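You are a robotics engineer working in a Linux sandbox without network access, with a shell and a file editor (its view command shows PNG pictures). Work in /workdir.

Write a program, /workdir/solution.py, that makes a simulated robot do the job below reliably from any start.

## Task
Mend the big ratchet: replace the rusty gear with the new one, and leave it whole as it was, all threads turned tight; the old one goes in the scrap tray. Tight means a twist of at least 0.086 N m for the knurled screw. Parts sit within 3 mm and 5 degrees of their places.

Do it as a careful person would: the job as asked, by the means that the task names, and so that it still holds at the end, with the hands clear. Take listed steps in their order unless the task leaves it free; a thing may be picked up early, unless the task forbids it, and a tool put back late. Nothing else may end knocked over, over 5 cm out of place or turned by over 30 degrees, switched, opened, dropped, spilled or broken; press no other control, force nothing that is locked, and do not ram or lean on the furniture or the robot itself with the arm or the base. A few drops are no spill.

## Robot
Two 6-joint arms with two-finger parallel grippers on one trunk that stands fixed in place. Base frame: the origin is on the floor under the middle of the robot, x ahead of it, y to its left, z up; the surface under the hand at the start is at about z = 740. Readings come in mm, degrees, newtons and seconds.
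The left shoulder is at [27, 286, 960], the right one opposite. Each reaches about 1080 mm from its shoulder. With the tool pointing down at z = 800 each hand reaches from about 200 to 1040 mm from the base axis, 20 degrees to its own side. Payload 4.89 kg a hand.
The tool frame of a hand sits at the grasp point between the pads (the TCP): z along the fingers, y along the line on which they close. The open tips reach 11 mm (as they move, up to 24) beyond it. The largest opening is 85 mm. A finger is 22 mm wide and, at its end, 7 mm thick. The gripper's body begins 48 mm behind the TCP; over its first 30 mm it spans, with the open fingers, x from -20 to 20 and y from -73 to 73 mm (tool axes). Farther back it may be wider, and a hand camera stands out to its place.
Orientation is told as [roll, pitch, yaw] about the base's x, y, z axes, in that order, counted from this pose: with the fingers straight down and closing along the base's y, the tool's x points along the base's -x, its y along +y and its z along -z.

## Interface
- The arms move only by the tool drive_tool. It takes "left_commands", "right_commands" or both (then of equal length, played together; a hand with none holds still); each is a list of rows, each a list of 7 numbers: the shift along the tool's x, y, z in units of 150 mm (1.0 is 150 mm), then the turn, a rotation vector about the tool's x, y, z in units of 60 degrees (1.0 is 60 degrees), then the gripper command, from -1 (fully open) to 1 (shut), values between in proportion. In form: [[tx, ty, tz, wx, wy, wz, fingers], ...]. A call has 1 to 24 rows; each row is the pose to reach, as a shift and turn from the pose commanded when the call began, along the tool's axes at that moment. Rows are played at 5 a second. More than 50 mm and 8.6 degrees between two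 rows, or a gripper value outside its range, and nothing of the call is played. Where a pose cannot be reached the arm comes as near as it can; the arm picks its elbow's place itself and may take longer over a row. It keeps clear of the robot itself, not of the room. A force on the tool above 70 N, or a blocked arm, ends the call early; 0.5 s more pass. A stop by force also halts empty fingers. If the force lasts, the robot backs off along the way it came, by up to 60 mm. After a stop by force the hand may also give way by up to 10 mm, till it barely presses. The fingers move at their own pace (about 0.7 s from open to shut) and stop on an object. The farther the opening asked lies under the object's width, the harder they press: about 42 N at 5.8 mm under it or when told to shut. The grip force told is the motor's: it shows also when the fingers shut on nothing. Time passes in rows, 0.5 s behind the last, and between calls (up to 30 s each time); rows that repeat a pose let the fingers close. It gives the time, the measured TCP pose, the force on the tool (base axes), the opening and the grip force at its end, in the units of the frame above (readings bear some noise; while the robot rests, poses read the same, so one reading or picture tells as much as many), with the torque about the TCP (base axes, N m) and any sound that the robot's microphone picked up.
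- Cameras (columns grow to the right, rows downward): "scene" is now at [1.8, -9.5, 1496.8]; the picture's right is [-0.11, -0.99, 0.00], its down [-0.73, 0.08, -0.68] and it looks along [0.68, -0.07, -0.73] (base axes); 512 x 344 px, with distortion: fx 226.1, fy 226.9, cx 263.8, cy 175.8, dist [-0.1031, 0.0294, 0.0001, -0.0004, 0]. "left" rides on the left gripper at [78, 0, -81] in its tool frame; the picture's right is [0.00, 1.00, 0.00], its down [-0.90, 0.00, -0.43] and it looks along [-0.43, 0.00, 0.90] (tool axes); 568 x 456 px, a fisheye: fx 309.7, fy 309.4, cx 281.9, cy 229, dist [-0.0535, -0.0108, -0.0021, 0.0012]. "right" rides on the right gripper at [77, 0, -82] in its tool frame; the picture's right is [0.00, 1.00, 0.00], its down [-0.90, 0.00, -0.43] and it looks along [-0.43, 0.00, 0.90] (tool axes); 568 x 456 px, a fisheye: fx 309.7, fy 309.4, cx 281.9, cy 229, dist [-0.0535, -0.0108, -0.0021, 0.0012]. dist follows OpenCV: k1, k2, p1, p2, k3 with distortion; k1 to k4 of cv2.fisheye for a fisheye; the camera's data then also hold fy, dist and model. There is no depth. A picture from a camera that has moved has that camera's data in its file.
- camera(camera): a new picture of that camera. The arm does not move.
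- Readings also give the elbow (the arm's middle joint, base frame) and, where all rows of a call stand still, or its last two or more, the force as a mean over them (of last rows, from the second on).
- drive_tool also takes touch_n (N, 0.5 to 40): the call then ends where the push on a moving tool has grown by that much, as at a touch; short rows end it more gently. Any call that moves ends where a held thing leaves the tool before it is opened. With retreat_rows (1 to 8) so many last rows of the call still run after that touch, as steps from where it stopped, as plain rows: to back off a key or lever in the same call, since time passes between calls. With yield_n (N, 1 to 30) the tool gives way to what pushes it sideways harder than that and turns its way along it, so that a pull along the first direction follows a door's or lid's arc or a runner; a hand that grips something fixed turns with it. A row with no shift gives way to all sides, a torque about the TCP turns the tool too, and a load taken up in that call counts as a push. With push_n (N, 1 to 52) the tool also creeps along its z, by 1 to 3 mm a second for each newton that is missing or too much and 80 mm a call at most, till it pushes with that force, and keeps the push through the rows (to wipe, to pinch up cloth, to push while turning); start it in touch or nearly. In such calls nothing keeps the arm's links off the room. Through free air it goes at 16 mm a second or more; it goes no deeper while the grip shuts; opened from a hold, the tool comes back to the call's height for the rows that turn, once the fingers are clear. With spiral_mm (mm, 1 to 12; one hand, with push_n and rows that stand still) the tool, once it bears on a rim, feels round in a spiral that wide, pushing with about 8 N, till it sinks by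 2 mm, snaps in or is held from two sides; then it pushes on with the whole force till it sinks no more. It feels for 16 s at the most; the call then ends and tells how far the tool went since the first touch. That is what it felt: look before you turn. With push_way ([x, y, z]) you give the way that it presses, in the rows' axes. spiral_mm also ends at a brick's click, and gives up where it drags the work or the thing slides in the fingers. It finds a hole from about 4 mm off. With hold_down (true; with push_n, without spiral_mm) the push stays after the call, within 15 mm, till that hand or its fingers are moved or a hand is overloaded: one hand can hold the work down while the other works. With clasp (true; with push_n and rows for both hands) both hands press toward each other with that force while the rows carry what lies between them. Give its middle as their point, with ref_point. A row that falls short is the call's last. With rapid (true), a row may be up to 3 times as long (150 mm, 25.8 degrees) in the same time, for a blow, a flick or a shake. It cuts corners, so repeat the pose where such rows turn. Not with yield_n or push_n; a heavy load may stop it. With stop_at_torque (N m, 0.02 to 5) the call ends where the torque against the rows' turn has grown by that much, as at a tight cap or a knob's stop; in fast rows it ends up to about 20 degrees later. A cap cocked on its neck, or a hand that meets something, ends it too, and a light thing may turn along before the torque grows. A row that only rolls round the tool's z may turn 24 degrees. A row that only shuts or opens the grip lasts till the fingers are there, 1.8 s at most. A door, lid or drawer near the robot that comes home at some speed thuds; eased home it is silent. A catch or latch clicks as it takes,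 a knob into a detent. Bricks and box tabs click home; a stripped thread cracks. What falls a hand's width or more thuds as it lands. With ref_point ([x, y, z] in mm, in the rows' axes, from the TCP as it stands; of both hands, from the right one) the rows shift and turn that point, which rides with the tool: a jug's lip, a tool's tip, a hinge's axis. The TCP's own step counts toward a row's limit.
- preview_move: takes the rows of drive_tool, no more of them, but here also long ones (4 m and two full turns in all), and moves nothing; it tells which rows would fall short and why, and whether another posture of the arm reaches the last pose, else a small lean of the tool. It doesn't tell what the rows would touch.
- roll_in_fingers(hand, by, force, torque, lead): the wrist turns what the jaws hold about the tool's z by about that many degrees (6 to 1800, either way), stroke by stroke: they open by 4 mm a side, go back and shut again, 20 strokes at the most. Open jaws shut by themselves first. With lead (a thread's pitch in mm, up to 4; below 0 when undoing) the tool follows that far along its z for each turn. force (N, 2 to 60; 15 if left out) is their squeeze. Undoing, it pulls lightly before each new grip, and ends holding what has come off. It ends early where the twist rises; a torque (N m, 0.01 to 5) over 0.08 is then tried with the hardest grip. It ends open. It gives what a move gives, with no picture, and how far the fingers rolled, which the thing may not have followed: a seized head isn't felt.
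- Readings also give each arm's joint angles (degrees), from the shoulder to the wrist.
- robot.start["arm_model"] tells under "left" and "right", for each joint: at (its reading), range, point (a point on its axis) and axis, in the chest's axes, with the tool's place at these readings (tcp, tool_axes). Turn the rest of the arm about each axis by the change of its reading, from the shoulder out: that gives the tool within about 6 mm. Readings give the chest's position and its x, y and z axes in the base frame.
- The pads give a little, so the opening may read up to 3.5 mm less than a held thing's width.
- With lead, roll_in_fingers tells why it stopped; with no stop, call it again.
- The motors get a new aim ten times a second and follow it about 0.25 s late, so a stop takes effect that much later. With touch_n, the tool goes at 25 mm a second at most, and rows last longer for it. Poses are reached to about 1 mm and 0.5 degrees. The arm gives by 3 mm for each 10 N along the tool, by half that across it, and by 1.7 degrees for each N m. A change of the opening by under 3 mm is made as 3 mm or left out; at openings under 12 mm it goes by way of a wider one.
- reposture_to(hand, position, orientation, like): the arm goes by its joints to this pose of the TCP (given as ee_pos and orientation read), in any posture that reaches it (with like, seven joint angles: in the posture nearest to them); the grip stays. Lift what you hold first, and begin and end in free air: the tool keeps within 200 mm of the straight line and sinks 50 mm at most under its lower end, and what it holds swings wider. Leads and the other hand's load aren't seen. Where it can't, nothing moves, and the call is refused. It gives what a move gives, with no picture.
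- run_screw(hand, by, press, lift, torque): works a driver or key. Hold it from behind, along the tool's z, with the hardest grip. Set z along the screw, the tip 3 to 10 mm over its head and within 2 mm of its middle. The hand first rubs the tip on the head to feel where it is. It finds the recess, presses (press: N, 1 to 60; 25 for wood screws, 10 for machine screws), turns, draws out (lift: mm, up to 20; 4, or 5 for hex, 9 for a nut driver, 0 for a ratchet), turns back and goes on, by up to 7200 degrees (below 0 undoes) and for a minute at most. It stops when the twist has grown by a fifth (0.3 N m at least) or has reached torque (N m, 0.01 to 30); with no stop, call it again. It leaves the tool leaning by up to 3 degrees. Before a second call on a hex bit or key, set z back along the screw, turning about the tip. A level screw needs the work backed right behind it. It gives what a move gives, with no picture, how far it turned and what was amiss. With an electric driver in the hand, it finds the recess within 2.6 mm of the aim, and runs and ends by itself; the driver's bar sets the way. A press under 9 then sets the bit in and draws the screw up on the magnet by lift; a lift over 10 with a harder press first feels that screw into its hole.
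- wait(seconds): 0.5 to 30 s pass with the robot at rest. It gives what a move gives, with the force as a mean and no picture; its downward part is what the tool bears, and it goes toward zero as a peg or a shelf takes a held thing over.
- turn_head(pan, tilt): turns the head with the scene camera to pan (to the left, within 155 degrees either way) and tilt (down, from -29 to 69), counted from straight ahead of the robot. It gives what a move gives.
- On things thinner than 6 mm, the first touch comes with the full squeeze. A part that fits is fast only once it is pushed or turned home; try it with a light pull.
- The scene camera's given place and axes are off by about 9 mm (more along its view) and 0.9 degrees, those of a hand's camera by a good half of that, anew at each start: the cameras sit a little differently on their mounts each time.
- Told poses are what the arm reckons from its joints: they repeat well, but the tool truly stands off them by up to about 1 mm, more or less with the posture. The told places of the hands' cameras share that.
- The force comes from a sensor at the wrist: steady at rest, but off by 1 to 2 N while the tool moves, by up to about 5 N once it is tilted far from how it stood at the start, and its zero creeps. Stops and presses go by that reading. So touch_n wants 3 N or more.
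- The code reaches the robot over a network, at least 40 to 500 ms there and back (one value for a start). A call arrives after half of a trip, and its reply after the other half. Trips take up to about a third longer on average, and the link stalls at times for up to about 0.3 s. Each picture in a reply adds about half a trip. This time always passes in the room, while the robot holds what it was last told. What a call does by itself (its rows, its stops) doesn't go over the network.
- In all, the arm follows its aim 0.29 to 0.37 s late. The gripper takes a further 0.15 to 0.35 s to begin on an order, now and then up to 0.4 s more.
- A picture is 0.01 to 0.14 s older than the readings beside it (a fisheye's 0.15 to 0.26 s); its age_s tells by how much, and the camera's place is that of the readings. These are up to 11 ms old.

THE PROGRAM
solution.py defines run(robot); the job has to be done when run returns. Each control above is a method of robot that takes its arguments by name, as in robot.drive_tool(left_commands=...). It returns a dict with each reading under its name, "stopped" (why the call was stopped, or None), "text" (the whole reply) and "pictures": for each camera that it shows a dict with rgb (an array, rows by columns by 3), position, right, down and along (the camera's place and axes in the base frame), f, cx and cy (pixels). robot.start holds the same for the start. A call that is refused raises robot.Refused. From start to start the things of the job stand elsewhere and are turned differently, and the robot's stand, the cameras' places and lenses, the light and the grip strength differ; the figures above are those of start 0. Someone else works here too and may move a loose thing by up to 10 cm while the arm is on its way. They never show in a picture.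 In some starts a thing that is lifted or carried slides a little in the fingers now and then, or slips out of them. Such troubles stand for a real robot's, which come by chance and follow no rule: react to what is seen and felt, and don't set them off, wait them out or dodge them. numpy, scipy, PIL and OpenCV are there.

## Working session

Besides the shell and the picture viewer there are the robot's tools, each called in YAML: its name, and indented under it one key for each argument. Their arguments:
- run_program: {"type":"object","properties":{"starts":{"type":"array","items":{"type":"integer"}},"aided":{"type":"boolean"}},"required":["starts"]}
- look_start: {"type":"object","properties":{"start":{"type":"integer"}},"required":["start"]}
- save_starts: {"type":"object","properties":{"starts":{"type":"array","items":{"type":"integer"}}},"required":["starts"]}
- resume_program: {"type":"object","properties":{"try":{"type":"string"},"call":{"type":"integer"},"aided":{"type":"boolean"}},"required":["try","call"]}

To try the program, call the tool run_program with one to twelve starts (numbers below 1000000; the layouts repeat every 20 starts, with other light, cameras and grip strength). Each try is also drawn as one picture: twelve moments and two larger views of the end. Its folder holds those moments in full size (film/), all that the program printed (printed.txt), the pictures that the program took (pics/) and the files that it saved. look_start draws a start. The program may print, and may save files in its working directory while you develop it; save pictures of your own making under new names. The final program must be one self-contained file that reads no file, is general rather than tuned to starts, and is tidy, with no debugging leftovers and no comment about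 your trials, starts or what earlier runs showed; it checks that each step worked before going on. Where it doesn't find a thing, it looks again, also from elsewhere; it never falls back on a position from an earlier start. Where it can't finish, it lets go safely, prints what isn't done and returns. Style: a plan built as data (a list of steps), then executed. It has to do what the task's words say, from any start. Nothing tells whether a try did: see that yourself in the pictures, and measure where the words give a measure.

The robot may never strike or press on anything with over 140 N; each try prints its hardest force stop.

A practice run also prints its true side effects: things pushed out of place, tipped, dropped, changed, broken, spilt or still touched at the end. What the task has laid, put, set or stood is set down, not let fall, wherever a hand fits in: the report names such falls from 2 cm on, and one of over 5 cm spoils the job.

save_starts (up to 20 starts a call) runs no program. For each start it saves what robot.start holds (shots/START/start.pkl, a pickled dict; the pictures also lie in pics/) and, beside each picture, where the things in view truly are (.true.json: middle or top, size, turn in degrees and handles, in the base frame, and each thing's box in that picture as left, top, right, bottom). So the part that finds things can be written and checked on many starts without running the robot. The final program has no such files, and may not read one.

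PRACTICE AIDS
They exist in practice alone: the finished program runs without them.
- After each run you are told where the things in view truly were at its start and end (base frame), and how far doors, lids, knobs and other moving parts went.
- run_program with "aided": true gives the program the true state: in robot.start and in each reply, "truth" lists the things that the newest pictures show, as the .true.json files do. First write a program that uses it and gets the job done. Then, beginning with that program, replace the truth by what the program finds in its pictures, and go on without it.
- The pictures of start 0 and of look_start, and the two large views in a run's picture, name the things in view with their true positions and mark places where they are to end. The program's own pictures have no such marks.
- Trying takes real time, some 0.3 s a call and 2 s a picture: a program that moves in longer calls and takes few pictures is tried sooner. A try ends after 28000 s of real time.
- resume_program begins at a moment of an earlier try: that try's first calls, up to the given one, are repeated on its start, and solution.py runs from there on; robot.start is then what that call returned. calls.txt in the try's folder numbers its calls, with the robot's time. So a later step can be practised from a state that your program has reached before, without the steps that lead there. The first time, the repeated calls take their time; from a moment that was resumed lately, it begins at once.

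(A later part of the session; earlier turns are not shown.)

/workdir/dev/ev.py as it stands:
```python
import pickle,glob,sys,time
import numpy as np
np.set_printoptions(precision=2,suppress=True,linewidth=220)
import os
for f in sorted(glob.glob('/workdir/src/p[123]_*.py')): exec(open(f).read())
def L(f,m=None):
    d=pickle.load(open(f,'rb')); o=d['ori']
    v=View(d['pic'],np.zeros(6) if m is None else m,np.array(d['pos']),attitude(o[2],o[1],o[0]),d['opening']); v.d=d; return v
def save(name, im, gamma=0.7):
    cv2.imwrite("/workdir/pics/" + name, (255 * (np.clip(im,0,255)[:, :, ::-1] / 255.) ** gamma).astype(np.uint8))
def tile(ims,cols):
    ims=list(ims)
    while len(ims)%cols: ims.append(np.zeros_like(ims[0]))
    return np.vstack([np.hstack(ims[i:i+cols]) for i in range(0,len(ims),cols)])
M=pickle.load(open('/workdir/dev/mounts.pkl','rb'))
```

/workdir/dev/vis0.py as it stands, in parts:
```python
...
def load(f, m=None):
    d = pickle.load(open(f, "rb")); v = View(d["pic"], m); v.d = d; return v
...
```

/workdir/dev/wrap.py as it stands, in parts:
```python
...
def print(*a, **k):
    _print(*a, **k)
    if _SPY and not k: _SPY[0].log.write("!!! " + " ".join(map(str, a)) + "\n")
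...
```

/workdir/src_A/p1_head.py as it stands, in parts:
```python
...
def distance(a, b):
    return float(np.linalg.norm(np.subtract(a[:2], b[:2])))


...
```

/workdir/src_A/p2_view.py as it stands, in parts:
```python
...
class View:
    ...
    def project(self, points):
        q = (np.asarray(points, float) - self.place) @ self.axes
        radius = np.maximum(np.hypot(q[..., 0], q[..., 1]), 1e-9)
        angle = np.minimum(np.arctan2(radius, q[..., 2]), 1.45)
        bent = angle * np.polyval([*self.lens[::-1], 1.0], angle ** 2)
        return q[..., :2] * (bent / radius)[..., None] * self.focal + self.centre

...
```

run_program:
  starts: [40,41,42,44,46,47,48,52,54,55,57,58]
  aided: true

```text
start 40: the program ran to its end; ended at 391 s after 263 calls; force stops 0; side effects: none; picture: runs/021_start40/film.png
truly, at the start (base frame, mm): new gear middle [573.0, -103.0, 771.0], turned -9.0 degrees; ratchet cover middle [730.0, -127.0, 797.0], turned -90.0 degrees; knurled screw middle [730.0, -143.0, 796.0], turned -90.0 degrees; knurled screw middle [730.0, -180.0, 796.0], turned -90.0 degrees; rusty gear middle [730.0, -90.0, 794.0], turned -90.0 degrees; scrap top [678.0, 71.0, 744.0], turned -66.0 degrees; screw block middle [615.0, -340.0, 750.0], turned -90.0 degrees; scrap tray middle [678.0, 71.0, 756.0], turned -66.0 degrees; gear block middle [605.0, -220.0, 746.0], turned -90.0 degrees
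truly, at the end (base frame, mm): new gear middle [551.0, -166.0, 760.0], turned 28.0 degrees; ratchet cover middle [730.0, -195.0, 799.0], turned -90.0 degrees; rusty gear middle [693.0, 123.0, 773.0], turned -120.0 degrees; scrap top [679.0, 72.0, 744.0], turned -66.0 degrees; screw block middle [615.0, -340.0, 750.0], turned -90.0 degrees; gear block middle [605.0, -223.0, 746.0], turned -88.0 degrees
G [729.8 -90. ]
cover after None
AFTER [ratchet cover +0 -105 799 y-90 t2] [screw1 +0 -122 799 y6 t2] [screw2 -1 -159 806 y62 t0]
rusty after 198.55979534464544
DROP of width 19.0 at [681.8  75.4 868.4]
it slipped out of the fingers
AFTER [rusty gear -37 +213 773 y-120 t70]
new after 194.16105778902514
DROP of width 19.0 at [729.5 -89.9 867.8]
it slipped out of the fingers
AFTER [new gear -179 -76 760 y28 t104]
calls 263

start 41: the program ran to its end; ended at 427 s after 274 calls; force stops 0; side effects: none; picture: runs/021_start41/film.png
truly, at the start (base frame, mm): new gear middle [755.0, -177.0, 771.0], turned 87.0 degrees; ratchet cover middle [680.0, -77.0, 797.0], turned -90.0 degrees; knurled screw middle [680.0, -93.0, 796.0], turned -90.0 degrees; knurled screw middle [680.0, -130.0, 796.0], turned -90.0 degrees; rusty gear middle [680.0, -40.0, 794.0], turned -90.0 degrees; scrap top [654.0, 181.0, 744.0], turned -104.0 degrees; scrap tray middle [654.0, 181.0, 756.0], turned -104.0 degrees; screw block middle [565.0, -290.0, 750.0], turned -90.0 degrees; gear block middle [555.0, -170.0, 746.0], turned -90.0 degrees; leaflet middle [920.0, -123.0, 873.0], turned -96.0 degrees
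truly, at the end (base frame, mm): new gear middle [750.0, -40.0, 771.0], turned 90.0 degrees; ratchet cover middle [680.0, -144.0, 799.0], turned -90.0 degrees; knurled screw middle [680.0, -160.0, 799.0], turned 0.0 degrees; knurled screw middle [680.0, -197.0, 806.0], turned 5.0 degrees; rusty gear middle [680.0, -40.0, 794.0], turned -87.0 degrees; scrap top [654.0, 181.0, 744.0], turned -104.0 degrees; screw block middle [565.0, -290.0, 750.0], turned -90.0 degrees; gear block middle [555.0, -170.0, 746.0], turned -90.0 degrees; scrap tray middle [654.0, 181.0, 756.0], turned -104.0 degrees
G [680.9 -40. ]
cover after None
AFTER [ratchet cover -1 -104 799 y-90 t2] [screw1 -1 -120 799 y0 t2] [screw2 -1 -157 806 y5 t0]
rusty after 33.774328381515915
DROP of width 19.0 at [680.5 -39.6 867.5]
it slipped out of the fingers
AFTER [rusty gear -1 +0 794 y-87 t0]
new after 181.45294164949817
DROP of width 19.0 at [751.1 -40.  868.2]
it slipped out of the fingers
AFTER [new gear +69 +0 771 y90 t0]
calls 274

start 42: the program ran to its end; ended at 435 s after 263 calls; force stops 0; side effects: none; picture: runs/021_start42/film.png
truly, at the start (base frame, mm): new gear middle [518.0, -77.0, 771.0], turned -72.0 degrees; ratchet cover middle [730.0, -27.0, 797.0], turned -90.0 degrees; knurled screw middle [730.0, -43.0, 796.0], turned -90.0 degrees; knurled screw middle [730.0, -80.0, 796.0], turned -90.0 degrees; rusty gear middle [730.0, 10.0, 794.0], turned -90.0 degrees; scrap top [823.0, 171.0, 744.0], turned -110.0 degrees; screw block middle [615.0, -240.0, 750.0], turned -90.0 degrees; gear block middle [605.0, -120.0, 746.0], turned -90.0 degrees; scrap tray middle [823.0, 171.0, 756.0], turned -110.0 degrees
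truly, at the end (base frame, mm): new gear middle [598.0, -70.0, 762.0], turned -87.0 degrees; ratchet cover middle [730.0, -75.0, 797.0], turned -90.0 degrees; knurled screw middle [664.0, -89.0, 749.0], turned -104.0 degrees; knurled screw middle [653.0, -270.0, 747.0], turned 110.0 degrees; rusty gear middle [809.0, 212.0, 766.0], turned 131.0 degrees; scrap top [821.0, 173.0, 744.0], turned -110.0 degrees; screw block middle [614.0, -240.0, 750.0], turned -90.0 degrees; gear block middle [605.0, -120.0, 746.0], turned -90.0 degrees
G [729.7  10.7]
cover after 96.78843903875395
DROP of width 38.6 at [729.8 -56.2 860.9]
it slipped out of the fingers
AFTER [ratchet cover -1 -85 797 y-89 t0] [screw1 -66 -100 749 y-104 t90] [screw2 -77 -281 747 y110 t67]
rusty after 168.82641524233418
DROP of width 19.0 at [810.7 150.  868.9]
it slipped out of the fingers
AFTER [rusty gear +79 +201 766 y131 t90]
new after 148.5092118640433
DROP of width 19.0 at [636.5  -4.6 868. ]
it slipped out of the fingers
AFTER [new gear -132 -81 762 y-87 t89]
calls 263

start 44: the program ran to its end; ended at 464 s after 262 calls; force stops 0; side effects: none; picture: runs/021_start44/film.png
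truly, at the start (base frame, mm): new gear middle [579.0, -32.0, 771.0], turned 129.0 degrees; ratchet cover middle [680.0, -77.0, 797.0], turned -90.0 degrees; knurled screw middle [680.0, -93.0, 796.0], turned -90.0 degrees; knurled screw middle [680.0, -130.0, 796.0], turned -90.0 degrees; rusty gear middle [680.0, -40.0, 794.0], turned -90.0 degrees; scrap top [698.0, 127.0, 744.0], turned -92.0 degrees; scrap tray middle [698.0, 127.0, 756.0], turned -92.0 degrees; screw block middle [565.0, -290.0, 750.0], turned -90.0 degrees; gear block middle [555.0, -170.0, 746.0], turned -90.0 degrees; leaflet middle [921.0, -196.0, 873.0], turned -90.0 degrees
truly, at the end (base frame, mm): new gear middle [694.0, -43.0, 801.0], turned 85.0 degrees; ratchet cover middle [680.0, -145.0, 799.0], turned -90.0 degrees; knurled screw middle [680.0, -161.0, 799.0], turned 5.0 degrees; knurled screw middle [680.0, -199.0, 806.0], turned 3.0 degrees; rusty gear middle [698.0, 117.0, 775.0], turned -89.0 degrees; scrap top [698.0, 127.0, 744.0], turned -92.0 degrees; screw block middle [565.0, -290.0, 750.0], turned -90.0 degrees; gear block middle [555.0, -170.0, 746.0], turned -90.0 degrees; scrap tray middle [698.0, 127.0, 756.0], turned -92.0 degrees
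G [680.  -40.2]
cover after None
AFTER [ratchet cover +0 -105 799 y-90 t2] [screw1 +0 -121 799 y5 t2] [screw2 +0 -159 806 y3 t0]
rusty after 178.30616061414784
DROP of width 19.0 at [698.2 128.4 868.1]
it slipped out of the fingers
AFTER [rusty gear +18 +157 775 y-89 t0]
new after 156.66069078446813
DROP of width 19.0 at [679.6 -39.9 867.9]
it slipped out of the fingers
AFTER [new gear +14 -3 801 y85 t70]
calls 262

start 46: the program ran to its end; ended at 397 s after 257 calls; force stops 0; side effects: none; picture: runs/021_start46/film.png
truly, at the start (base frame, mm): new gear middle [709.0, -50.0, 771.0], turned -128.0 degrees; ratchet cover middle [630.0, 73.0, 797.0], turned -90.0 degrees; knurled screw middle [630.0, 57.0, 796.0], turned -90.0 degrees; knurled screw middle [630.0, 20.0, 796.0], turned -90.0 degrees; rusty gear middle [630.0, 110.0, 794.0], turned -90.0 degrees; scrap top [642.0, 264.0, 744.0], turned -94.0 degrees; screw block middle [515.0, -140.0, 750.0], turned -90.0 degrees; gear block middle [505.0, -20.0, 746.0], turned -90.0 degrees; scrap tray middle [642.0, 264.0, 756.0], turned -94.0 degrees; leaflet middle [879.0, 30.0, 873.0], turned -92.0 degrees
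truly, at the end (base frame, mm): new gear middle [701.0, 68.0, 771.0], turned -96.0 degrees; ratchet cover middle [630.0, 24.0, 797.0], turned -90.0 degrees; knurled screw middle [630.0, -37.0, 808.0], turned -9.0 degrees; knurled screw middle [559.0, -105.0, 749.0], turned 127.0 degrees; rusty gear middle [647.0, 285.0, 764.0], turned 35.0 degrees; scrap top [642.0, 264.0, 744.0], turned -94.0 degrees; scrap tray middle [642.0, 264.0, 756.0], turned -94.0 degrees; screw block middle [515.0, -140.0, 750.0], turned -90.0 degrees
G [630.2 110.4]
cover after 91.24794255143723
DROP of width 38.6 at [630.6  41.8 859.7]
it slipped out of the fingers
AFTER [ratchet cover +1 -85 797 y-90 t0] [screw1 +1 -153 807 y-11 t173] [screw2 -71 -215 749 y127 t90]
rusty after 126.14971073021094
DROP of width 19.0 at [643.5 238.3 869.2]
it slipped out of the fingers
AFTER [rusty gear +17 +175 764 y35 t104]
new after 169.20119921308856
DROP of width 19.0 at [699.6 110.8 867.5]
it slipped out of the fingers
AFTER [new gear +71 -42 771 y-96 t0]
calls 257

start 47: the program ran to its end; ended at 413 s after 249 calls; force stops 0; side effects: none; picture: runs/021_start47/film.png
truly, at the start (base frame, mm): new gear middle [516.0, 37.0, 771.0], turned -81.0 degrees; ratchet cover middle [630.0, 23.0, 797.0], turned -90.0 degrees; knurled screw middle [630.0, 7.0, 796.0], turned -90.0 degrees; knurled screw middle [630.0, -30.0, 796.0], turned -90.0 degrees; rusty gear middle [630.0, 60.0, 794.0], turned -90.0 degrees; scrap top [576.0, 247.0, 744.0], turned -65.0 degrees; scrap tray middle [576.0, 247.0, 756.0], turned -65.0 degrees; screw block middle [515.0, -190.0, 750.0], turned -90.0 degrees; gear block middle [505.0, -70.0, 746.0], turned -90.0 degrees; leaflet middle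 [808.0, 13.0, 873.0], turned -93.0 degrees
truly, at the end (base frame, mm): new gear middle [396.0, 106.0, 759.0], turned -63.0 degrees; ratchet cover middle [631.0, -17.0, 801.0], turned -91.0 degrees; knurled screw middle [630.0, -33.0, 799.0], turned 14.0 degrees; knurled screw middle [627.0, -154.0, 792.0], turned 26.0 degrees; rusty gear middle [630.0, 60.0, 794.0], turned -91.0 degrees; scrap top [576.0, 247.0, 744.0], turned -65.0 degrees; scrap tray middle [576.0, 247.0, 756.0], turned -65.0 degrees; screw block middle [515.0, -190.0, 750.0], turned -90.0 degrees; gear block middle [505.0, -70.0, 746.0], turned -90.0 degrees
G [629.6  59.8]
cover after 81.49756223756259
DROP of width 38.6 at [630.4  -7.9 861.2]
it slipped out of the fingers
AFTER [ratchet cover +0 -78 801 y-89 t8] [screw1 +0 -94 799 y13 t19] [screw2 -3 -214 792 y26 t67]
rusty after 147.65521157976985
the fingers met something on their way down
AFTER [rusty gear +0 +0 794 y-90 t0]
new after 171.92072071110744
DROP of width 19.0 at [629.6  59.7 868.1]
it slipped out of the fingers
AFTER [new gear -234 +46 759 y-63 t108]
calls 249

start 48: the program ran to its end; ended at 394 s after 265 calls; force stops 0; side effects: none; picture: runs/021_start48/film.png
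truly, at the start (base frame, mm): new gear middle [571.0, -31.0, 771.0], turned -36.0 degrees; ratchet cover middle [730.0, -27.0, 797.0], turned -90.0 degrees; knurled screw middle [730.0, -43.0, 796.0], turned -90.0 degrees; knurled screw middle [730.0, -80.0, 796.0], turned -90.0 degrees; rusty gear middle [730.0, 10.0, 794.0], turned -90.0 degrees; scrap top [711.0, 227.0, 744.0], turned -72.0 degrees; screw block middle [615.0, -240.0, 750.0], turned -90.0 degrees; gear block middle [605.0, -120.0, 746.0], turned -90.0 degrees; scrap tray middle [711.0, 227.0, 756.0], turned -72.0 degrees
truly, at the end (base frame, mm): new gear middle [573.0, -31.0, 771.0], turned -34.0 degrees; ratchet cover middle [730.0, -95.0, 799.0], turned -90.0 degrees; knurled screw middle [730.0, -110.0, 799.0], turned 8.0 degrees; knurled screw middle [730.0, -148.0, 806.0], turned 26.0 degrees; rusty gear middle [732.0, 86.0, 760.0], turned 46.0 degrees; scrap top [710.0, 234.0, 744.0], turned -73.0 degrees; screw block middle [615.0, -240.0, 750.0], turned -90.0 degrees; scrap tray middle [710.0, 234.0, 756.0], turned -73.0 degrees; gear block middle [605.0, -120.0, 746.0], turned -90.0 degrees
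G [729.4  10.6]
cover after 122.99507063867519
DROP of width 38.6 at [729.7 -57.8 832.7]
it slipped out of the fingers
AFTER [ratchet cover +1 -106 799 y-90 t2] [screw1 +1 -121 799 y8 t2] [screw2 +1 -159 806 y26 t0]
rusty after 153.65530090041986
DROP of width 19.0 at [716.4 174.4 867.6]
it slipped out of the fingers
AFTER [rusty gear +3 +75 760 y46 t100]
new after 43.91644117122641
DROP of width 19.0 at [571.3 -30.5 868.2]
it slipped out of the fingers
AFTER [new gear -156 -42 771 y-34 t0]
calls 265

start 52: the program ran to its end; ended at 393 s after 264 calls; force stops 0; side effects: none; picture: runs/021_start52/film.png
truly, at the start (base frame, mm): new gear middle [512.0, -26.0, 771.0], turned -171.0 degrees; ratchet cover middle [730.0, -27.0, 797.0], turned -90.0 degrees; knurled screw middle [730.0, -43.0, 796.0], turned -90.0 degrees; knurled screw middle [730.0, -80.0, 796.0], turned -90.0 degrees; rusty gear middle [730.0, 10.0, 794.0], turned -90.0 degrees; scrap top [745.0, 234.0, 744.0], turned -53.0 degrees; screw block middle [615.0, -240.0, 750.0], turned -90.0 degrees; gear block middle [605.0, -120.0, 746.0], turned -90.0 degrees; leaflet middle [896.0, -120.0, 873.0], turned -89.0 degrees; scrap tray middle [745.0, 234.0, 756.0], turned -53.0 degrees
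truly, at the end (base frame, mm): new gear middle [478.0, -38.0, 771.0], turned -171.0 degrees; ratchet cover middle [733.0, -91.0, 799.0], turned -91.0 degrees; knurled screw middle [733.0, -106.0, 799.0], turned 4.0 degrees; knurled screw middle [726.0, -171.0, 798.0], turned -19.0 degrees; rusty gear middle [730.0, 10.0, 794.0], turned -90.0 degrees; scrap top [745.0, 234.0, 744.0], turned -53.0 degrees; screw block middle [615.0, -240.0, 750.0], turned -90.0 degrees; scrap tray middle [745.0, 234.0, 756.0], turned -53.0 degrees; gear block middle [605.0, -120.0, 746.0], turned -90.0 degrees
G [729.5   9.6]
cover after 95.17563167929285
DROP of width 38.6 at [730.8 -58.5 859.9]
it slipped out of the fingers
AFTER [ratchet cover +4 -101 799 y-91 t2] [screw1 +4 -116 799 y4 t2] [screw2 -3 -181 798 y-19 t121]
rusty after 197.50279294509988
the fingers closed to 0.0 mm where 19.0 mm were due
AFTER [rusty gear +1 +0 794 y-90 t0]
new after 103.47618102397702
DROP of width 19.0 at [497.4 -33.8 868.8]
it slipped out of the fingers
AFTER [new gear -251 -48 771 y-171 t0]
calls 264

start 54: the program ran to its end; ended at 476 s after 259 calls; force stops 0; side effects: none; picture: runs/021_start54/film.png
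truly, at the start (base frame, mm): new gear middle [761.0, 5.0, 771.0], turned 55.0 degrees; ratchet cover middle [680.0, 73.0, 797.0], turned -90.0 degrees; knurled screw middle [680.0, 57.0, 796.0], turned -90.0 degrees; knurled screw middle [680.0, 20.0, 796.0], turned -90.0 degrees; rusty gear middle [680.0, 110.0, 794.0], turned -90.0 degrees; scrap top [651.0, 303.0, 744.0], turned -112.0 degrees; screw block middle [565.0, -140.0, 750.0], turned -90.0 degrees; scrap tray middle [651.0, 303.0, 756.0], turned -112.0 degrees; gear block middle [555.0, -20.0, 746.0], turned -90.0 degrees; leaflet middle [922.0, 6.0, 873.0], turned -91.0 degrees
truly, at the end (base frame, mm): new gear middle [756.0, 62.0, 771.0], turned 51.0 degrees; ratchet cover middle [680.0, 5.0, 799.0], turned -90.0 degrees; knurled screw middle [680.0, -11.0, 799.0], turned 5.0 degrees; knurled screw middle [680.0, -48.0, 806.0], turned 5.0 degrees; rusty gear middle [650.0, 171.0, 760.0], turned 99.0 degrees; scrap top [651.0, 303.0, 744.0], turned -112.0 degrees; scrap tray middle [651.0, 303.0, 756.0], turned -112.0 degrees; screw block middle [565.0, -140.0, 750.0], turned -90.0 degrees
G [680.4 110.5]
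cover after None
AFTER [ratchet cover -0 -105 799 y-90 t2] [screw1 -0 -121 799 y5 t2] [screw2 -0 -158 806 y5 t0]
rusty after 133.70171191423424
DROP of width 19.0 at [661.6 249.3 867.6]
it slipped out of the fingers
AFTER [rusty gear -30 +61 760 y99 t104]
new after 36.78281408753949
the fingers closed to 0.0 mm where 19.0 mm were due
AFTER [new gear +76 -48 771 y51 t0]
calls 259

start 55: the program ran to its end; ended at 461 s after 267 calls; force stops 0; side effects: none; picture: runs/021_start55/film.png
truly, at the start (base frame, mm): new gear middle [665.0, -174.0, 779.0], turned -74.0 degrees; ratchet cover middle [780.0, -77.0, 797.0], turned -90.0 degrees; knurled screw middle [780.0, -93.0, 796.0], turned -90.0 degrees; knurled screw middle [780.0, -130.0, 796.0], turned -90.0 degrees; rusty gear middle [780.0, -40.0, 794.0], turned -90.0 degrees; scrap top [636.0, 10.0, 744.0], turned 91.0 degrees; screw block middle [665.0, -290.0, 750.0], turned -90.0 degrees; gear block middle [665.0, -174.0, 746.0], turned -74.0 degrees; scrap tray middle [636.0, 10.0, 756.0], turned 91.0 degrees
truly, at the end (base frame, mm): new gear middle [721.0, -56.0, 773.0], turned -85.0 degrees; ratchet cover middle [780.0, -145.0, 799.0], turned -90.0 degrees; knurled screw middle [780.0, -160.0, 799.0], turned 10.0 degrees; knurled screw middle [780.0, -198.0, 806.0], turned 4.0 degrees; rusty gear middle [642.0, 6.0, 775.0], turned -90.0 degrees; scrap top [632.0, 11.0, 744.0], turned 89.0 degrees; screw block middle [665.0, -290.0, 750.0], turned -90.0 degrees; gear block middle [665.0, -174.0, 746.0], turned -74.0 degrees
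G [779.9 -40.7]
cover after 112.92325547858827
DROP of width 38.6 at [ 780.4 -109.3  833.7]
it slipped out of the fingers
AFTER [ratchet cover +0 -104 799 y-90 t2] [screw1 +0 -119 799 y10 t2] [screw2 +0 -157 806 y4 t0]
rusty after 171.16521092882758
DROP of width 19.0 at [635.6   9.2 867.7]
it slipped out of the fingers
AFTER [rusty gear -136 +47 775 y-89 t0]
new after 170.15723779319595
DROP of width 19.0 at [709.9 -41.4 867.8]
it slipped out of the fingers
AFTER [new gear -59 -15 773 y-85 t27]
calls 267

start 57: the program ran to its end; ended at 349 s after 210 calls; force stops 0; side effects: none; picture: runs/021_start57/film.png
truly, at the start (base frame, mm): new gear middle [662.0, -10.0, 771.0], turned 135.0 degrees; ratchet cover middle [780.0, -127.0, 797.0], turned -90.0 degrees; knurled screw middle [780.0, -143.0, 796.0], turned -90.0 degrees; knurled screw middle [780.0, -180.0, 796.0], turned -90.0 degrees; rusty gear middle [780.0, -90.0, 794.0], turned -90.0 degrees; scrap top [895.0, 107.0, 744.0], turned -74.0 degrees; screw block middle [665.0, -340.0, 750.0], turned -90.0 degrees; gear block middle [655.0, -220.0, 746.0], turned -90.0 degrees
truly, at the end (base frame, mm): new gear middle [656.0, -108.0, 759.0], turned 167.0 degrees; ratchet cover middle [780.0, -159.0, 813.0], turned -90.0 degrees; knurled screw middle [780.0, -177.0, 808.0], turned 6.0 degrees; knurled screw middle [777.0, -222.0, 795.0], turned -6.0 degrees; rusty gear middle [780.0, -90.0, 794.0], turned -90.0 degrees; scrap top [895.0, 107.0, 744.0], turned -74.0 degrees; screw block middle [665.0, -340.0, 750.0], turned -90.0 degrees; gear block middle [655.0, -220.0, 746.0], turned -90.0 degrees
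G [779.8 -89.8]
cover after 81.14222726464756
DROP of width 38.6 at [ 779.8 -157.9  859.8]
it slipped out of the fingers
AFTER [ratchet cover +0 -69 813 y-90 t19] [screw1 +0 -87 808 y6 t40] [screw2 -3 -132 795 y-6 t101]
new after 157.47858212063775
DROP of width 19.0 at [756.7 -88.9 867.3]
it slipped out of the fingers
AFTER [new gear -124 -18 759 y167 t108]
calls 210

start 58: the program ran to its end; ended at 407 s after 262 calls; force stops 0; side effects: none; picture: runs/021_start58/film.png
truly, at the start (base frame, mm): new gear middle [809.0, 4.0, 771.0], turned 55.0 degrees; ratchet cover middle [730.0, -27.0, 797.0], turned -90.0 degrees; knurled screw middle [730.0, -43.0, 796.0], turned -90.0 degrees; knurled screw middle [730.0, -80.0, 796.0], turned -90.0 degrees; rusty gear middle [730.0, 10.0, 794.0], turned -90.0 degrees; scrap top [661.0, 157.0, 744.0], turned -100.0 degrees; screw block middle [615.0, -240.0, 750.0], turned -90.0 degrees; gear block middle [605.0, -120.0, 746.0], turned -90.0 degrees; scrap tray middle [661.0, 157.0, 756.0], turned -100.0 degrees
truly, at the end (base frame, mm): new gear middle [801.0, 6.0, 771.0], turned 52.0 degrees; ratchet cover middle [730.0, -72.0, 797.0], turned -88.0 degrees; knurled screw middle [659.0, -157.0, 749.0], turned -118.0 degrees; rusty gear middle [688.0, 173.0, 763.0], turned 33.0 degrees; scrap top [661.0, 158.0, 744.0], turned -100.0 degrees; screw block middle [615.0, -240.0, 750.0], turned -90.0 degrees; scrap tray middle [661.0, 158.0, 756.0], turned -100.0 degrees; gear block middle [605.0, -120.0, 746.0], turned -90.0 degrees
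G [729.3   8.9]
cover after 77.03350651284813
DROP of width 38.6 at [729.3 -58.9 859.8]
it slipped out of the fingers
AFTER [ratchet cover +1 -80 797 y-89 t0] [screw1 -70 -166 749 y-118 t90] [screw2 +2 -212 792 y-113 t67]
rusty after 140.23981202935457
DROP of width 19.0 at [671.9 132.7 867. ]
it slipped out of the fingers
AFTER [rusty gear -41 +164 763 y33 t104]
new after 67.63136479866822
DROP of width 19.0 at [799.    9.3 868.5]
it slipped out of the fingers
AFTER [new gear +72 -3 771 y52 t0]
calls 262
```

```bash
cd /workdir; for s in 52 54; do grep -B22 'closed to 0.0' runs/021_start$s/log.txt | sed -E 's/F\[[^]]*\] //' | cut -c1-200; done; grep -h -A1 'fit fit_in_space n76' runs/021_*/log.txt runs/019_*/log.txt | grep n76 | awk '{print $9, $11}' | sort | uniq -c | sort -k2,2n -k3,3n | awk '{printf "%s:%s x%s  ", $2,$3,$1}'
```

```text
      fit calibrate_left_camera n76: 730.67 9.30 yaw -90.29 z 832.7 score 0.62
!!! rusty after 197.50279294509988
180 292.0 scrap_old_gear>lies_in_tray>look_at_tray l 5 p[590.2, 59.4, 1000.0] o[0.0, 8.2, 0.0] T-0.02 op85.1/0.1 
182 293.1 scrap_old_gear>lies_in_tray>look_at_tray l camera p[590.4, 59.4, 1000.2] o[0.0, 8.2, 0.0] T-0.01 op85.1/0.0 
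183 294.6 scrap_old_gear>lies_in_tray>look_at_tray l 3 p[689.2, 10.2, 999.9] o[0.0, 8.3, 0.0] T-0.01 op85.1/0.1 
185 295.7 scrap_old_gear>lies_in_tray>look_at_tray l camera p[690.0, 10.4, 1000.1] o[0.0, 8.2, 0.0] T-0.02 op85.1/0.0 
186 298.1 scrap_old_gear>lies_in_tray>look_at_tray>peer l 6 p[775.0, 228.8, 941.0] o[0.1, 11.1, 0.1] T-0.04 op85.1/0.0 
188 299.2 scrap_old_gear>lies_in_tray>look_at_tray>peer l camera p[775.0, 228.6, 941.2] o[0.1, 11.1, 0.1] T-0.03 op85.1/0.1 
189 301.4 scrap_old_gear>inspect_gear>peer l 6 p[763.9, 8.6, 885.1] o[0.0, 10.7, 0.1] T-0.02 op85.1/0.0 
191 302.5 scrap_old_gear>inspect_gear>peer l camera p[763.9, 9.6, 884.8] o[-0.1, 10.7, 0.1] T-0.01 op85.1/0.1 
192 304.2 scrap_old_gear>inspect_gear l 4 p[725.0, 6.8, 860.4] o[0.3, 0.1, -30.0] T0.02 op85.1/0.1 
194 305.3 scrap_old_gear>inspect_gear l camera p[725.1, 6.5, 860.3] o[0.3, 0.2, -29.9] T0.02 op85.1/0.0 
195 306.8 scrap_old_gear>inspect_gear l 3 p[726.3, 6.6, 860.3] o[-0.2, 0.3, 30.0] T0.01 op85.1/0.0 
197 307.9 scrap_old_gear>inspect_gear l camera p[726.2, 6.6, 860.3] o[-0.2, 0.3, 29.9] T0.01 op85.1/0.0 
      fit fit_in_space n76: 714.34 -0.35 yaw -2.37 z 847.8 score 0.49
198 310.7 scrap_old_gear>take_gear>set_grip l 1 p[726.2, 6.6, 860.3] o[-0.2, 0.3, 29.9] T0.01 op40.0/0.1 
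199 312.9 scrap_old_gear>take_gear l 7 p[714.1, 0.2, 882.2] o[-0.4, -0.2, -2.5] T0.01 op40.0/0.2 
200 313.8 scrap_old_gear>take_gear>reach_down l 1 p[713.7, -0.8, 878.2] o[0.1, -0.1, -2.5] T0.01 op40.0/0.0 
201 315.7 scrap_old_gear>take_gear>reach_down l 6{'touch_n': 8.0} p[714.6, -0.7, 853.5] o[0.1, -0.1, -2.5] T0.03 op40.0/0.1 
202 316.7 scrap_old_gear>take_gear>reach_down l 1 p[714.8, -0.7, 852.2] o[0.1, -0.1, -2.5] T0.02 op40.0/0.0 
203 318.2 scrap_old_gear>take_gear>take>set_grip l 1 p[714.8, -0.7, 852.1] o[0.1, -0.1, -2.5] T0.03 op0.0/27.8 
204 319.5 scrap_old_gear>take_gear>take l 3 p[714.8, -0.7, 852.1] o[0.1, -0.1, -2.5] T0.02 op0.0/27.9 
!!! the fingers closed to 0.0 mm where 19.0 mm were due
221 413.5 _survey l camera p[650.4, 166.5, 860.0] o[-0.1, -0.2, -30.5] T0.01 op85.1/0.0 
222 415.8 _survey l 3 p[649.2, 167.2, 859.6] o[-0.2, -0.2, 30.1] T0.01 op85.1/0.1 
224 417.2 _survey l camera p[649.2, 167.3, 859.6] o[-0.2, -0.1, 30.0] T0.02 op85.1/0.2 
225 420.8 _survey l 10 p[519.5, 429.4, 1000.8] o[-0.1, -0.2, 0.4] T-0.01 op85.1/0.0 
!!! new after 36.78281408753949
226 423.8 fit_new_gear r 9 p[589.1, -60.5, 1000.0] o[-0.2, 7.7, -0.4] T0.01 op85.1/0.1 
228 425.2 fit_new_gear r camera p[589.1, -60.6, 1000.1] o[-0.1, 7.7, -0.4] T0.02 op85.1/0.1 
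229 428.1 fit_new_gear>inspect_gear>peer r 6 p[785.2, 4.9, 884.3] o[-0.1, 6.2, 0.1] T0.02 op85.1/0.1 
231 429.5 fit_new_gear>inspect_gear>peer r camera p[785.1, 4.5, 885.1] o[-0.1, 5.9, 0.1] T0.02 op85.1/0.1 
232 431.9 fit_new_gear>inspect_gear r 4 p[762.3, 6.6, 859.8] o[-0.1, -0.4, -29.9] T0.0 op85.1/0.0 
234 433.3 fit_new_gear>inspect_gear r camera p[762.3, 6.8, 859.9] o[-0.1, -0.4, -29.8] T0.0 op85.1/0.1 
235 435.5 fit_new_gear>inspect_gear r 3 p[761.6, 5.6, 860.3] o[0.3, 0.1, 30.4] T0.01 op85.1/0.0 
237 436.9 fit_new_gear>inspect_gear r camera p[761.7, 5.6, 860.4] o[0.3, 0.0, 30.3] T0.01 op85.1/0.0 
      fit fit_in_space n76: 761.44 5.17 yaw -34.91 z 803.1 score 0.66
      fit fit_in_space n76: 761.51 5.17 yaw -34.91 z 803.0 score 0.66
238 440.5 fit_new_gear>take_gear>set_grip r 1 p[761.7, 5.6, 860.4] o[0.3, 0.0, 30.3] T0.0 op40.3/0.1 
239 443.4 fit_new_gear>take_gear r 9 p[762.2, 5.9, 837.7] o[-0.7, -0.1, -34.8] T0.0 op40.3/0.2  [new gear 756 62 771 y51 t0]
240 444.6 fit_new_gear>take_gear>reach_down r 1 p[761.0, 4.6, 832.8] o[0.1, -0.2, -34.7] T0.02 op40.3/0.1 
241 446.8 fit_new_gear>take_gear>reach_down r 6{'touch_n': 8.0} p[762.0, 5.8, 808.0] o[0.0, -0.2, -34.7] T0.03 op40.3/0.1 
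242 448.1 fit_new_gear>take_gear>reach_down r 1 p[761.2, 4.6, 808.3] o[0.0, -0.2, -34.7] T0.01 op40.3/0.0 
243 449.9 fit_new_gear>take_gear>take>set_grip r 1 p[761.3, 4.6, 808.4] o[0.0, -0.2, -34.7] T0.01 op0.0/27.7 
244 451.6 fit_new_gear>take_gear>take r 3 p[761.3, 4.6, 808.3] o[0.0, -0.2, -34.7] T0.01 op0.0/28.3 
!!! the fingers closed to 0.0 mm where 19.0 mm were due
802.4:0.46 x1  802.8:0.54 x1  802.8:0.62 x1  802.9:0.53 x1  803.0:0.46 x1  803.0:0.50 x2  803.0:0.53 x2  803.0:0.54 x5  803.0:0.56 x2  803.0:0.57 x1  803.0:0.58 x1  803.0:0.60 x1  803.0:0.62 x1  803.0:0.64 x1  803.0:0.66 x1  803.1:0.50 x1  803.1:0.56 x1  803.1:0.66 x1  803.4:0.51 x1  803.4:0.57 x1  803.4:0.60 x1  803.5:0.54 x1  803.5:0.65 x1  803.7:0.53 x1  803.7:0.58 x1  803.9:0.54 x1  804.0:0.56 x1  811.0:0.51 x1  811.7:0.51 x1  824.7:0.51 x1  825.0:0.56 x1  825.1:0.46 x1  825.2:0.53 x1  825.2:0.54 x1  825.4:0.59 x1  825.5:0.57 x1  825.8:0.57 x1  826.0:0.45 x1  826.0:0.46 x1  826.0:0.47 x1  826.0:0.49 x1  826.0:0.50 x5  826.0:0.51 x2  826.0:0.52 x1  826.0:0.53 x2  826.0:0.54 x1  826.0:0.55 x1  826.0:0.56 x2  826.0:0.57 x2  826.0:0.58 x1  826.0:0.59 x1  826.1:0.56 x1  826.3:0.50 x1  826.3:0.51 x1  826.3:0.55 x1  826.5:0.54 x1  826.6:0.49 x1  826.8:0.51 x2  826.8:0.52 x1  826.8:0.54 x1  826.8:0.59 x1  826.9:0.47 x1  826.9:0.48 x1  827.2:0.51 x1  847.8:0.49 x1  855.2:0.24 x1  
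```

```bash
cd /workdir/dev && cat > cases.py <<'E'
from ev import *
import re
def cases(prefix='021'):
    """list of (run, name, truth, [views]) from survey pictures"""
    out=[]
    for d in sorted(glob.glob('/workdir/runs/%s_*'%prefix)):
        fs=sorted(glob.glob(d+'/v*.pkl')); cur=[]
        for f in fs:
            x=pickle.load(open(f,'rb'))
            if x['where'].startswith('_survey'): cur.append((f,x))
        i=0; wide=None
        while i<len(cur):
            f,x=cur[i]
            if x['pos'][2]>960 and 'peer' not in x['where']: wide=f; i+=1; continue
            if 'peer' in x['where'] and i+2<len(cur) and 'peer' not in cur[i+1][1]['where'] and cur[i+2][1]['pos'][2]<900:
                p=cur[i+1][1]['pos']; kn=cur[i+2][1]['known']
                n=min((k for k in kn if 'block' not in k and 'tray' not in k),key=lambda k:distance(kn[k],p))
                out.append((d.split('/')[-1],n,kn[n],[wide]+[c[0] for c in cur[i:i+3]],kn)); i+=3
            else: i+=1
    return out
def V(f): return L(f,pickle.load(open(f,'rb'))['mount'])
def crop(v,p,r=70,s=2):
    c=v.project(np.array(p[:3],float)); im=cv2.getRectSubPix(v.rgb,(2*r,2*r),tuple(map(float,c)))
    return cv2.resize(im[::-1,::-1],None,fx=s,fy=s,interpolation=cv2.INTER_CUBIC).copy()
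if __name__=='__main__':
    cs=cases(); ims=[]
    for run,n,t,fs,kn in cs:
        if sys.argv[1] in n and t[4]>3:
            for f in fs[1:3]:
                im=crop(V(f),t,int(sys.argv[2]),140/int(sys.argv[2])); cv2.putText(im,'%s z%g y%g t%g'%(run[-2:],*t[2:]),(3,14),0,0.5,(255,255,0)); ims.append(im)
    save('m.png',tile(ims,6))
E
python3 cases.py gear 110; cp ../pics/m.png ../pics/m2.png; python3 cases.py screw 56
```

```text
(no output)
```

View /workdir/pics/m2.png

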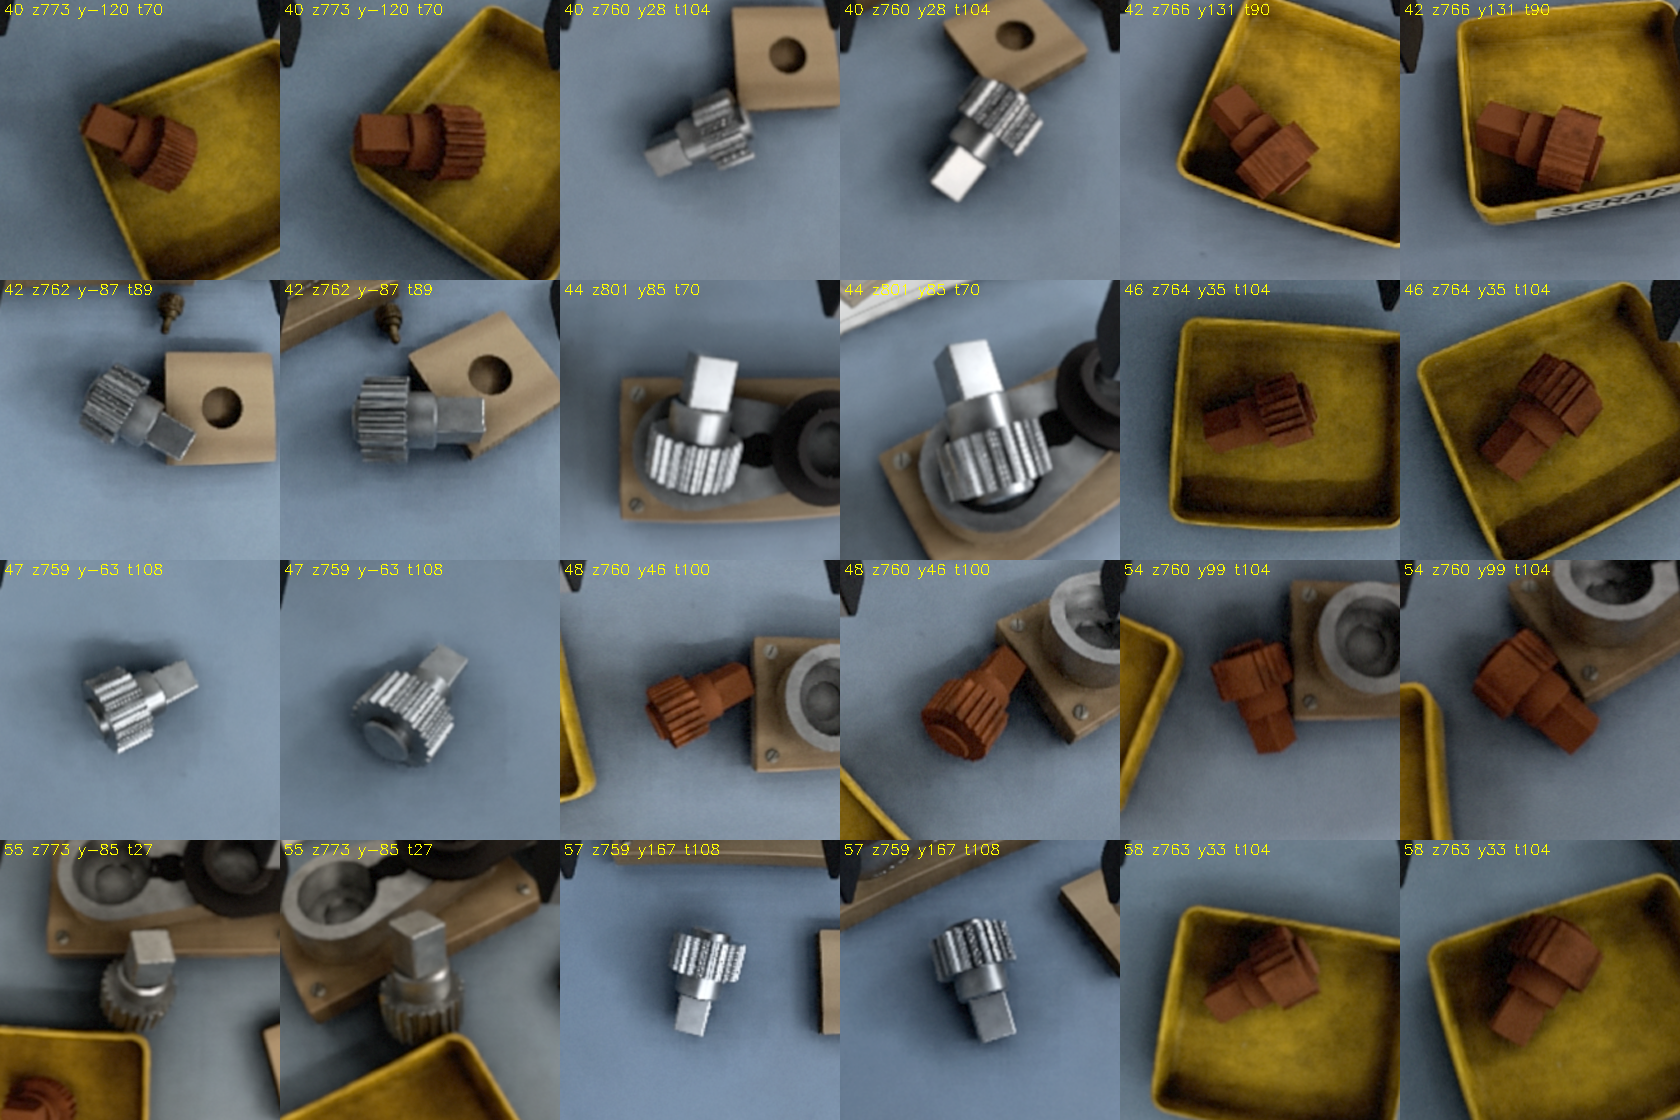

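View /workdir/pics/m.png

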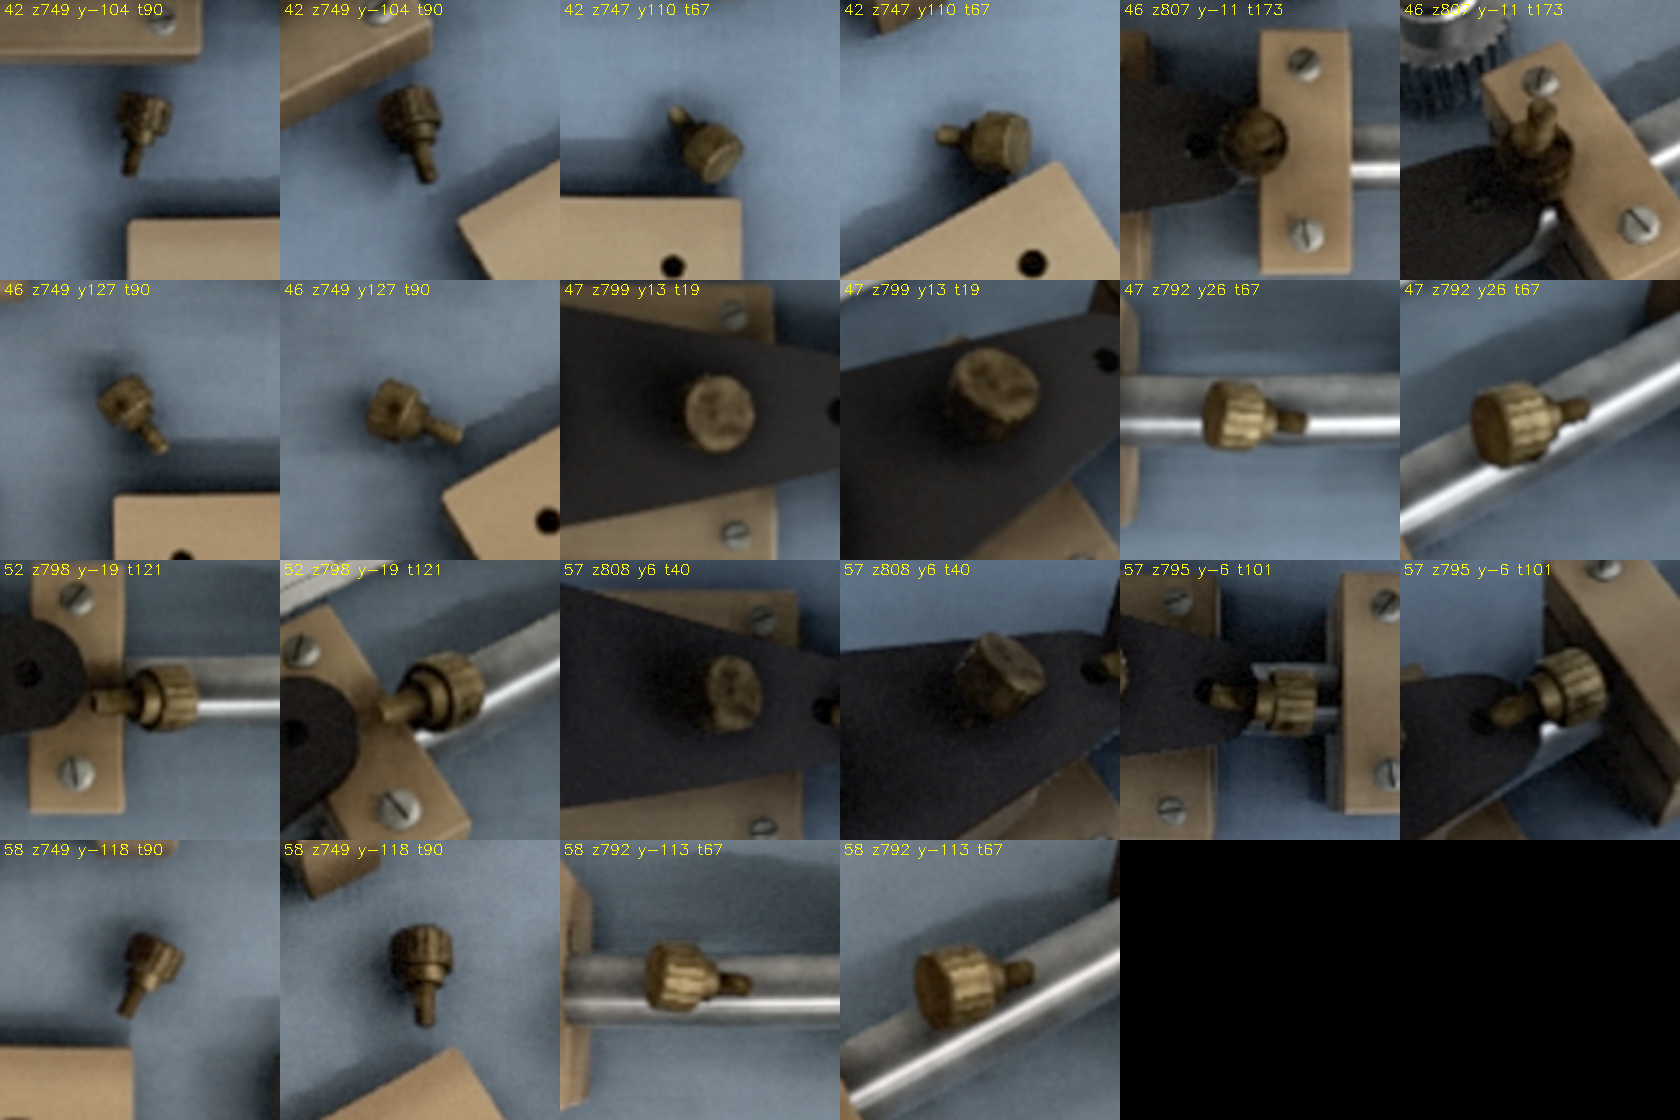

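```bash
cd /workdir/dev && cat > t16.py <<'E'
from cases import *
cs=cases()
x=pickle.load(open(cs[4][3][1],'rb')); 
for t in x['truth']['things'] if isinstance(x['truth'],dict) else x['truth']: print(t)
ims=[]
def feats(v):
    q=np.log((v.smooth+4)/(v.table_colour+4)); return q.mean(-1),q[...,0]-q[...,1],q[...,1]-q[...,2]
for run,n,t,fs,kn in cs:
    if 'screw' in n and t[4]>30 and len(ims)<24:
        v=V(fs[2]); l,r,y=feats(v); c=tuple(map(float,v.project(np.array(t[:3],float))))
        for im in (v.rgb.astype(np.float32),np.dstack([(y+0.1)*200]*3),np.dstack([(r+0.1)*300]*3)):
            ims.append(cv2.resize(cv2.getRectSubPix(im.astype(np.float32),(200,140),c)[::-1,::-1],None,fx=1.4,fy=1.4))
        a=cv2.getRectSubPix(np.dstack([l,r,y]).astype(np.float32),(9,9),c).reshape(-1,3)
        w=(r>0.23)&(y>0.29)&(y<1.3)&v.clear&(r<0.7)
        print(run,n,'brass',np.median(a,0),'wood bright',np.median(np.dstack([l,r,y])[w&(l>-0.2)],0),'wood dark',np.percentile(np.dstack([l,r,y])[w&(l<-0.8)],[50,90],axis=0).ravel())
save('m.png',tile(ims,6),1)
E
python3 t16.py
```

```text
{'name': 'new gear', 'centre': [551.0, -166.0, 760.0], 'size': [42.0, 42.0, 63.0], 'yaw': 28.0, 'tilt': 104, 'foot_top_z': [724.0, 795.0]}
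{'name': 'ratchet cover', 'centre': [730.0, -195.0, 799.0], 'size': [134.0, 60.0, 14.0], 'yaw': -90.0, 'tilt': 2, 'foot_top_z': [790.0, 809.0]}
{'name': 'knurled screw', 'centre': [730.0, -212.0, 799.0], 'size': [17.0, 17.0, 25.0], 'yaw': 6.0, 'tilt': 2, 'foot_top_z': [787.0, 812.0]}
{'name': 'knurled screw', 'centre': [729.0, -249.0, 806.0], 'size': [17.0, 17.0, 25.0], 'yaw': 62.0, 'tilt': 0, 'foot_top_z': [794.0, 819.0]}
{'name': 'rusty gear', 'centre': [693.0, 123.0, 773.0], 'size': [42.0, 42.0, 63.0], 'yaw': -120.0, 'tilt': 70, 'foot_top_z': [741.0, 804.0]}
{'name': 'scrap', 'top': [679.0, 72.0, 744.0], 'size': [134.0, 114.0], 'yaw': -66.0}
{'name': 'gear block', 'centre': [605.0, -223.0, 746.0], 'size': [68.0, 68.0, 13.0], 'yaw': -88.0, 'tilt': 0, 'foot_top_z': [740.0, 753.0]}
{'name': 'screw block', 'centre': [615.0, -340.0, 750.0], 'size': [84.0, 40.0, 20.0], 'yaw': -90.0, 'tilt': 0, 'foot_top_z': [740.0, 760.0]}
{'name': 'scrap tray', 'centre': [679.0, 72.0, 756.0], 'size': [140.0, 120.0, 32.0], 'yaw': -66.0, 'tilt': 0, 'foot_top_z': [740.0, 772.0]}
{'name': 'leaflet', 'centre': [951.0, -106.0, 873.0], 'size': [420.0, 193.0, 265.0], 'yaw': -102.0, 'tilt': 0, 'foot_top_z': [740.0, 1005.0]}
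021_start42 screw1 brass [-1.76  0.44  0.67] wood bright [0.   0.35 0.45] wood dark [-1.13  0.4   0.51 -0.85  0.5   0.65]
021_start42 screw2 brass [-1.66  0.42  0.8 ] wood bright [-0.12  0.35  0.47] wood dark [-1.22  0.4   0.52 -0.88  0.49  0.71]
021_start46 screw1 brass [-1.36  0.45  0.72] wood bright [0.01 0.36 0.45] wood dark [-1.49  0.43  0.53 -0.9   0.52  0.73]
021_start46 screw2 brass [-1.33  0.4   0.74] wood bright [-0.1   0.36  0.49] wood dark [-1.2   0.41  0.55 -0.88  0.51  0.74]
021_start47 screw2 brass [-0.17  0.34  0.58] wood bright [0.01 0.35 0.44] wood dark [-1.62  0.41  0.54 -0.93  0.52  0.77]
021_start52 screw2 brass [-1.89  0.44  0.72] wood bright [-0.02  0.34  0.44] wood dark [-1.43  0.42  0.56 -0.87  0.52  0.75]
021_start57 screw1 brass [-2.46  0.46  0.51] wood bright [0.07 0.36 0.42] wood dark [-1.56  0.41  0.52 -0.87  0.49  0.68]
021_start57 screw2 brass [-2.2   0.43  0.61] wood bright [0.02 0.37 0.44] wood dark [-1.59  0.42  0.52 -0.88  0.52  0.71]
```

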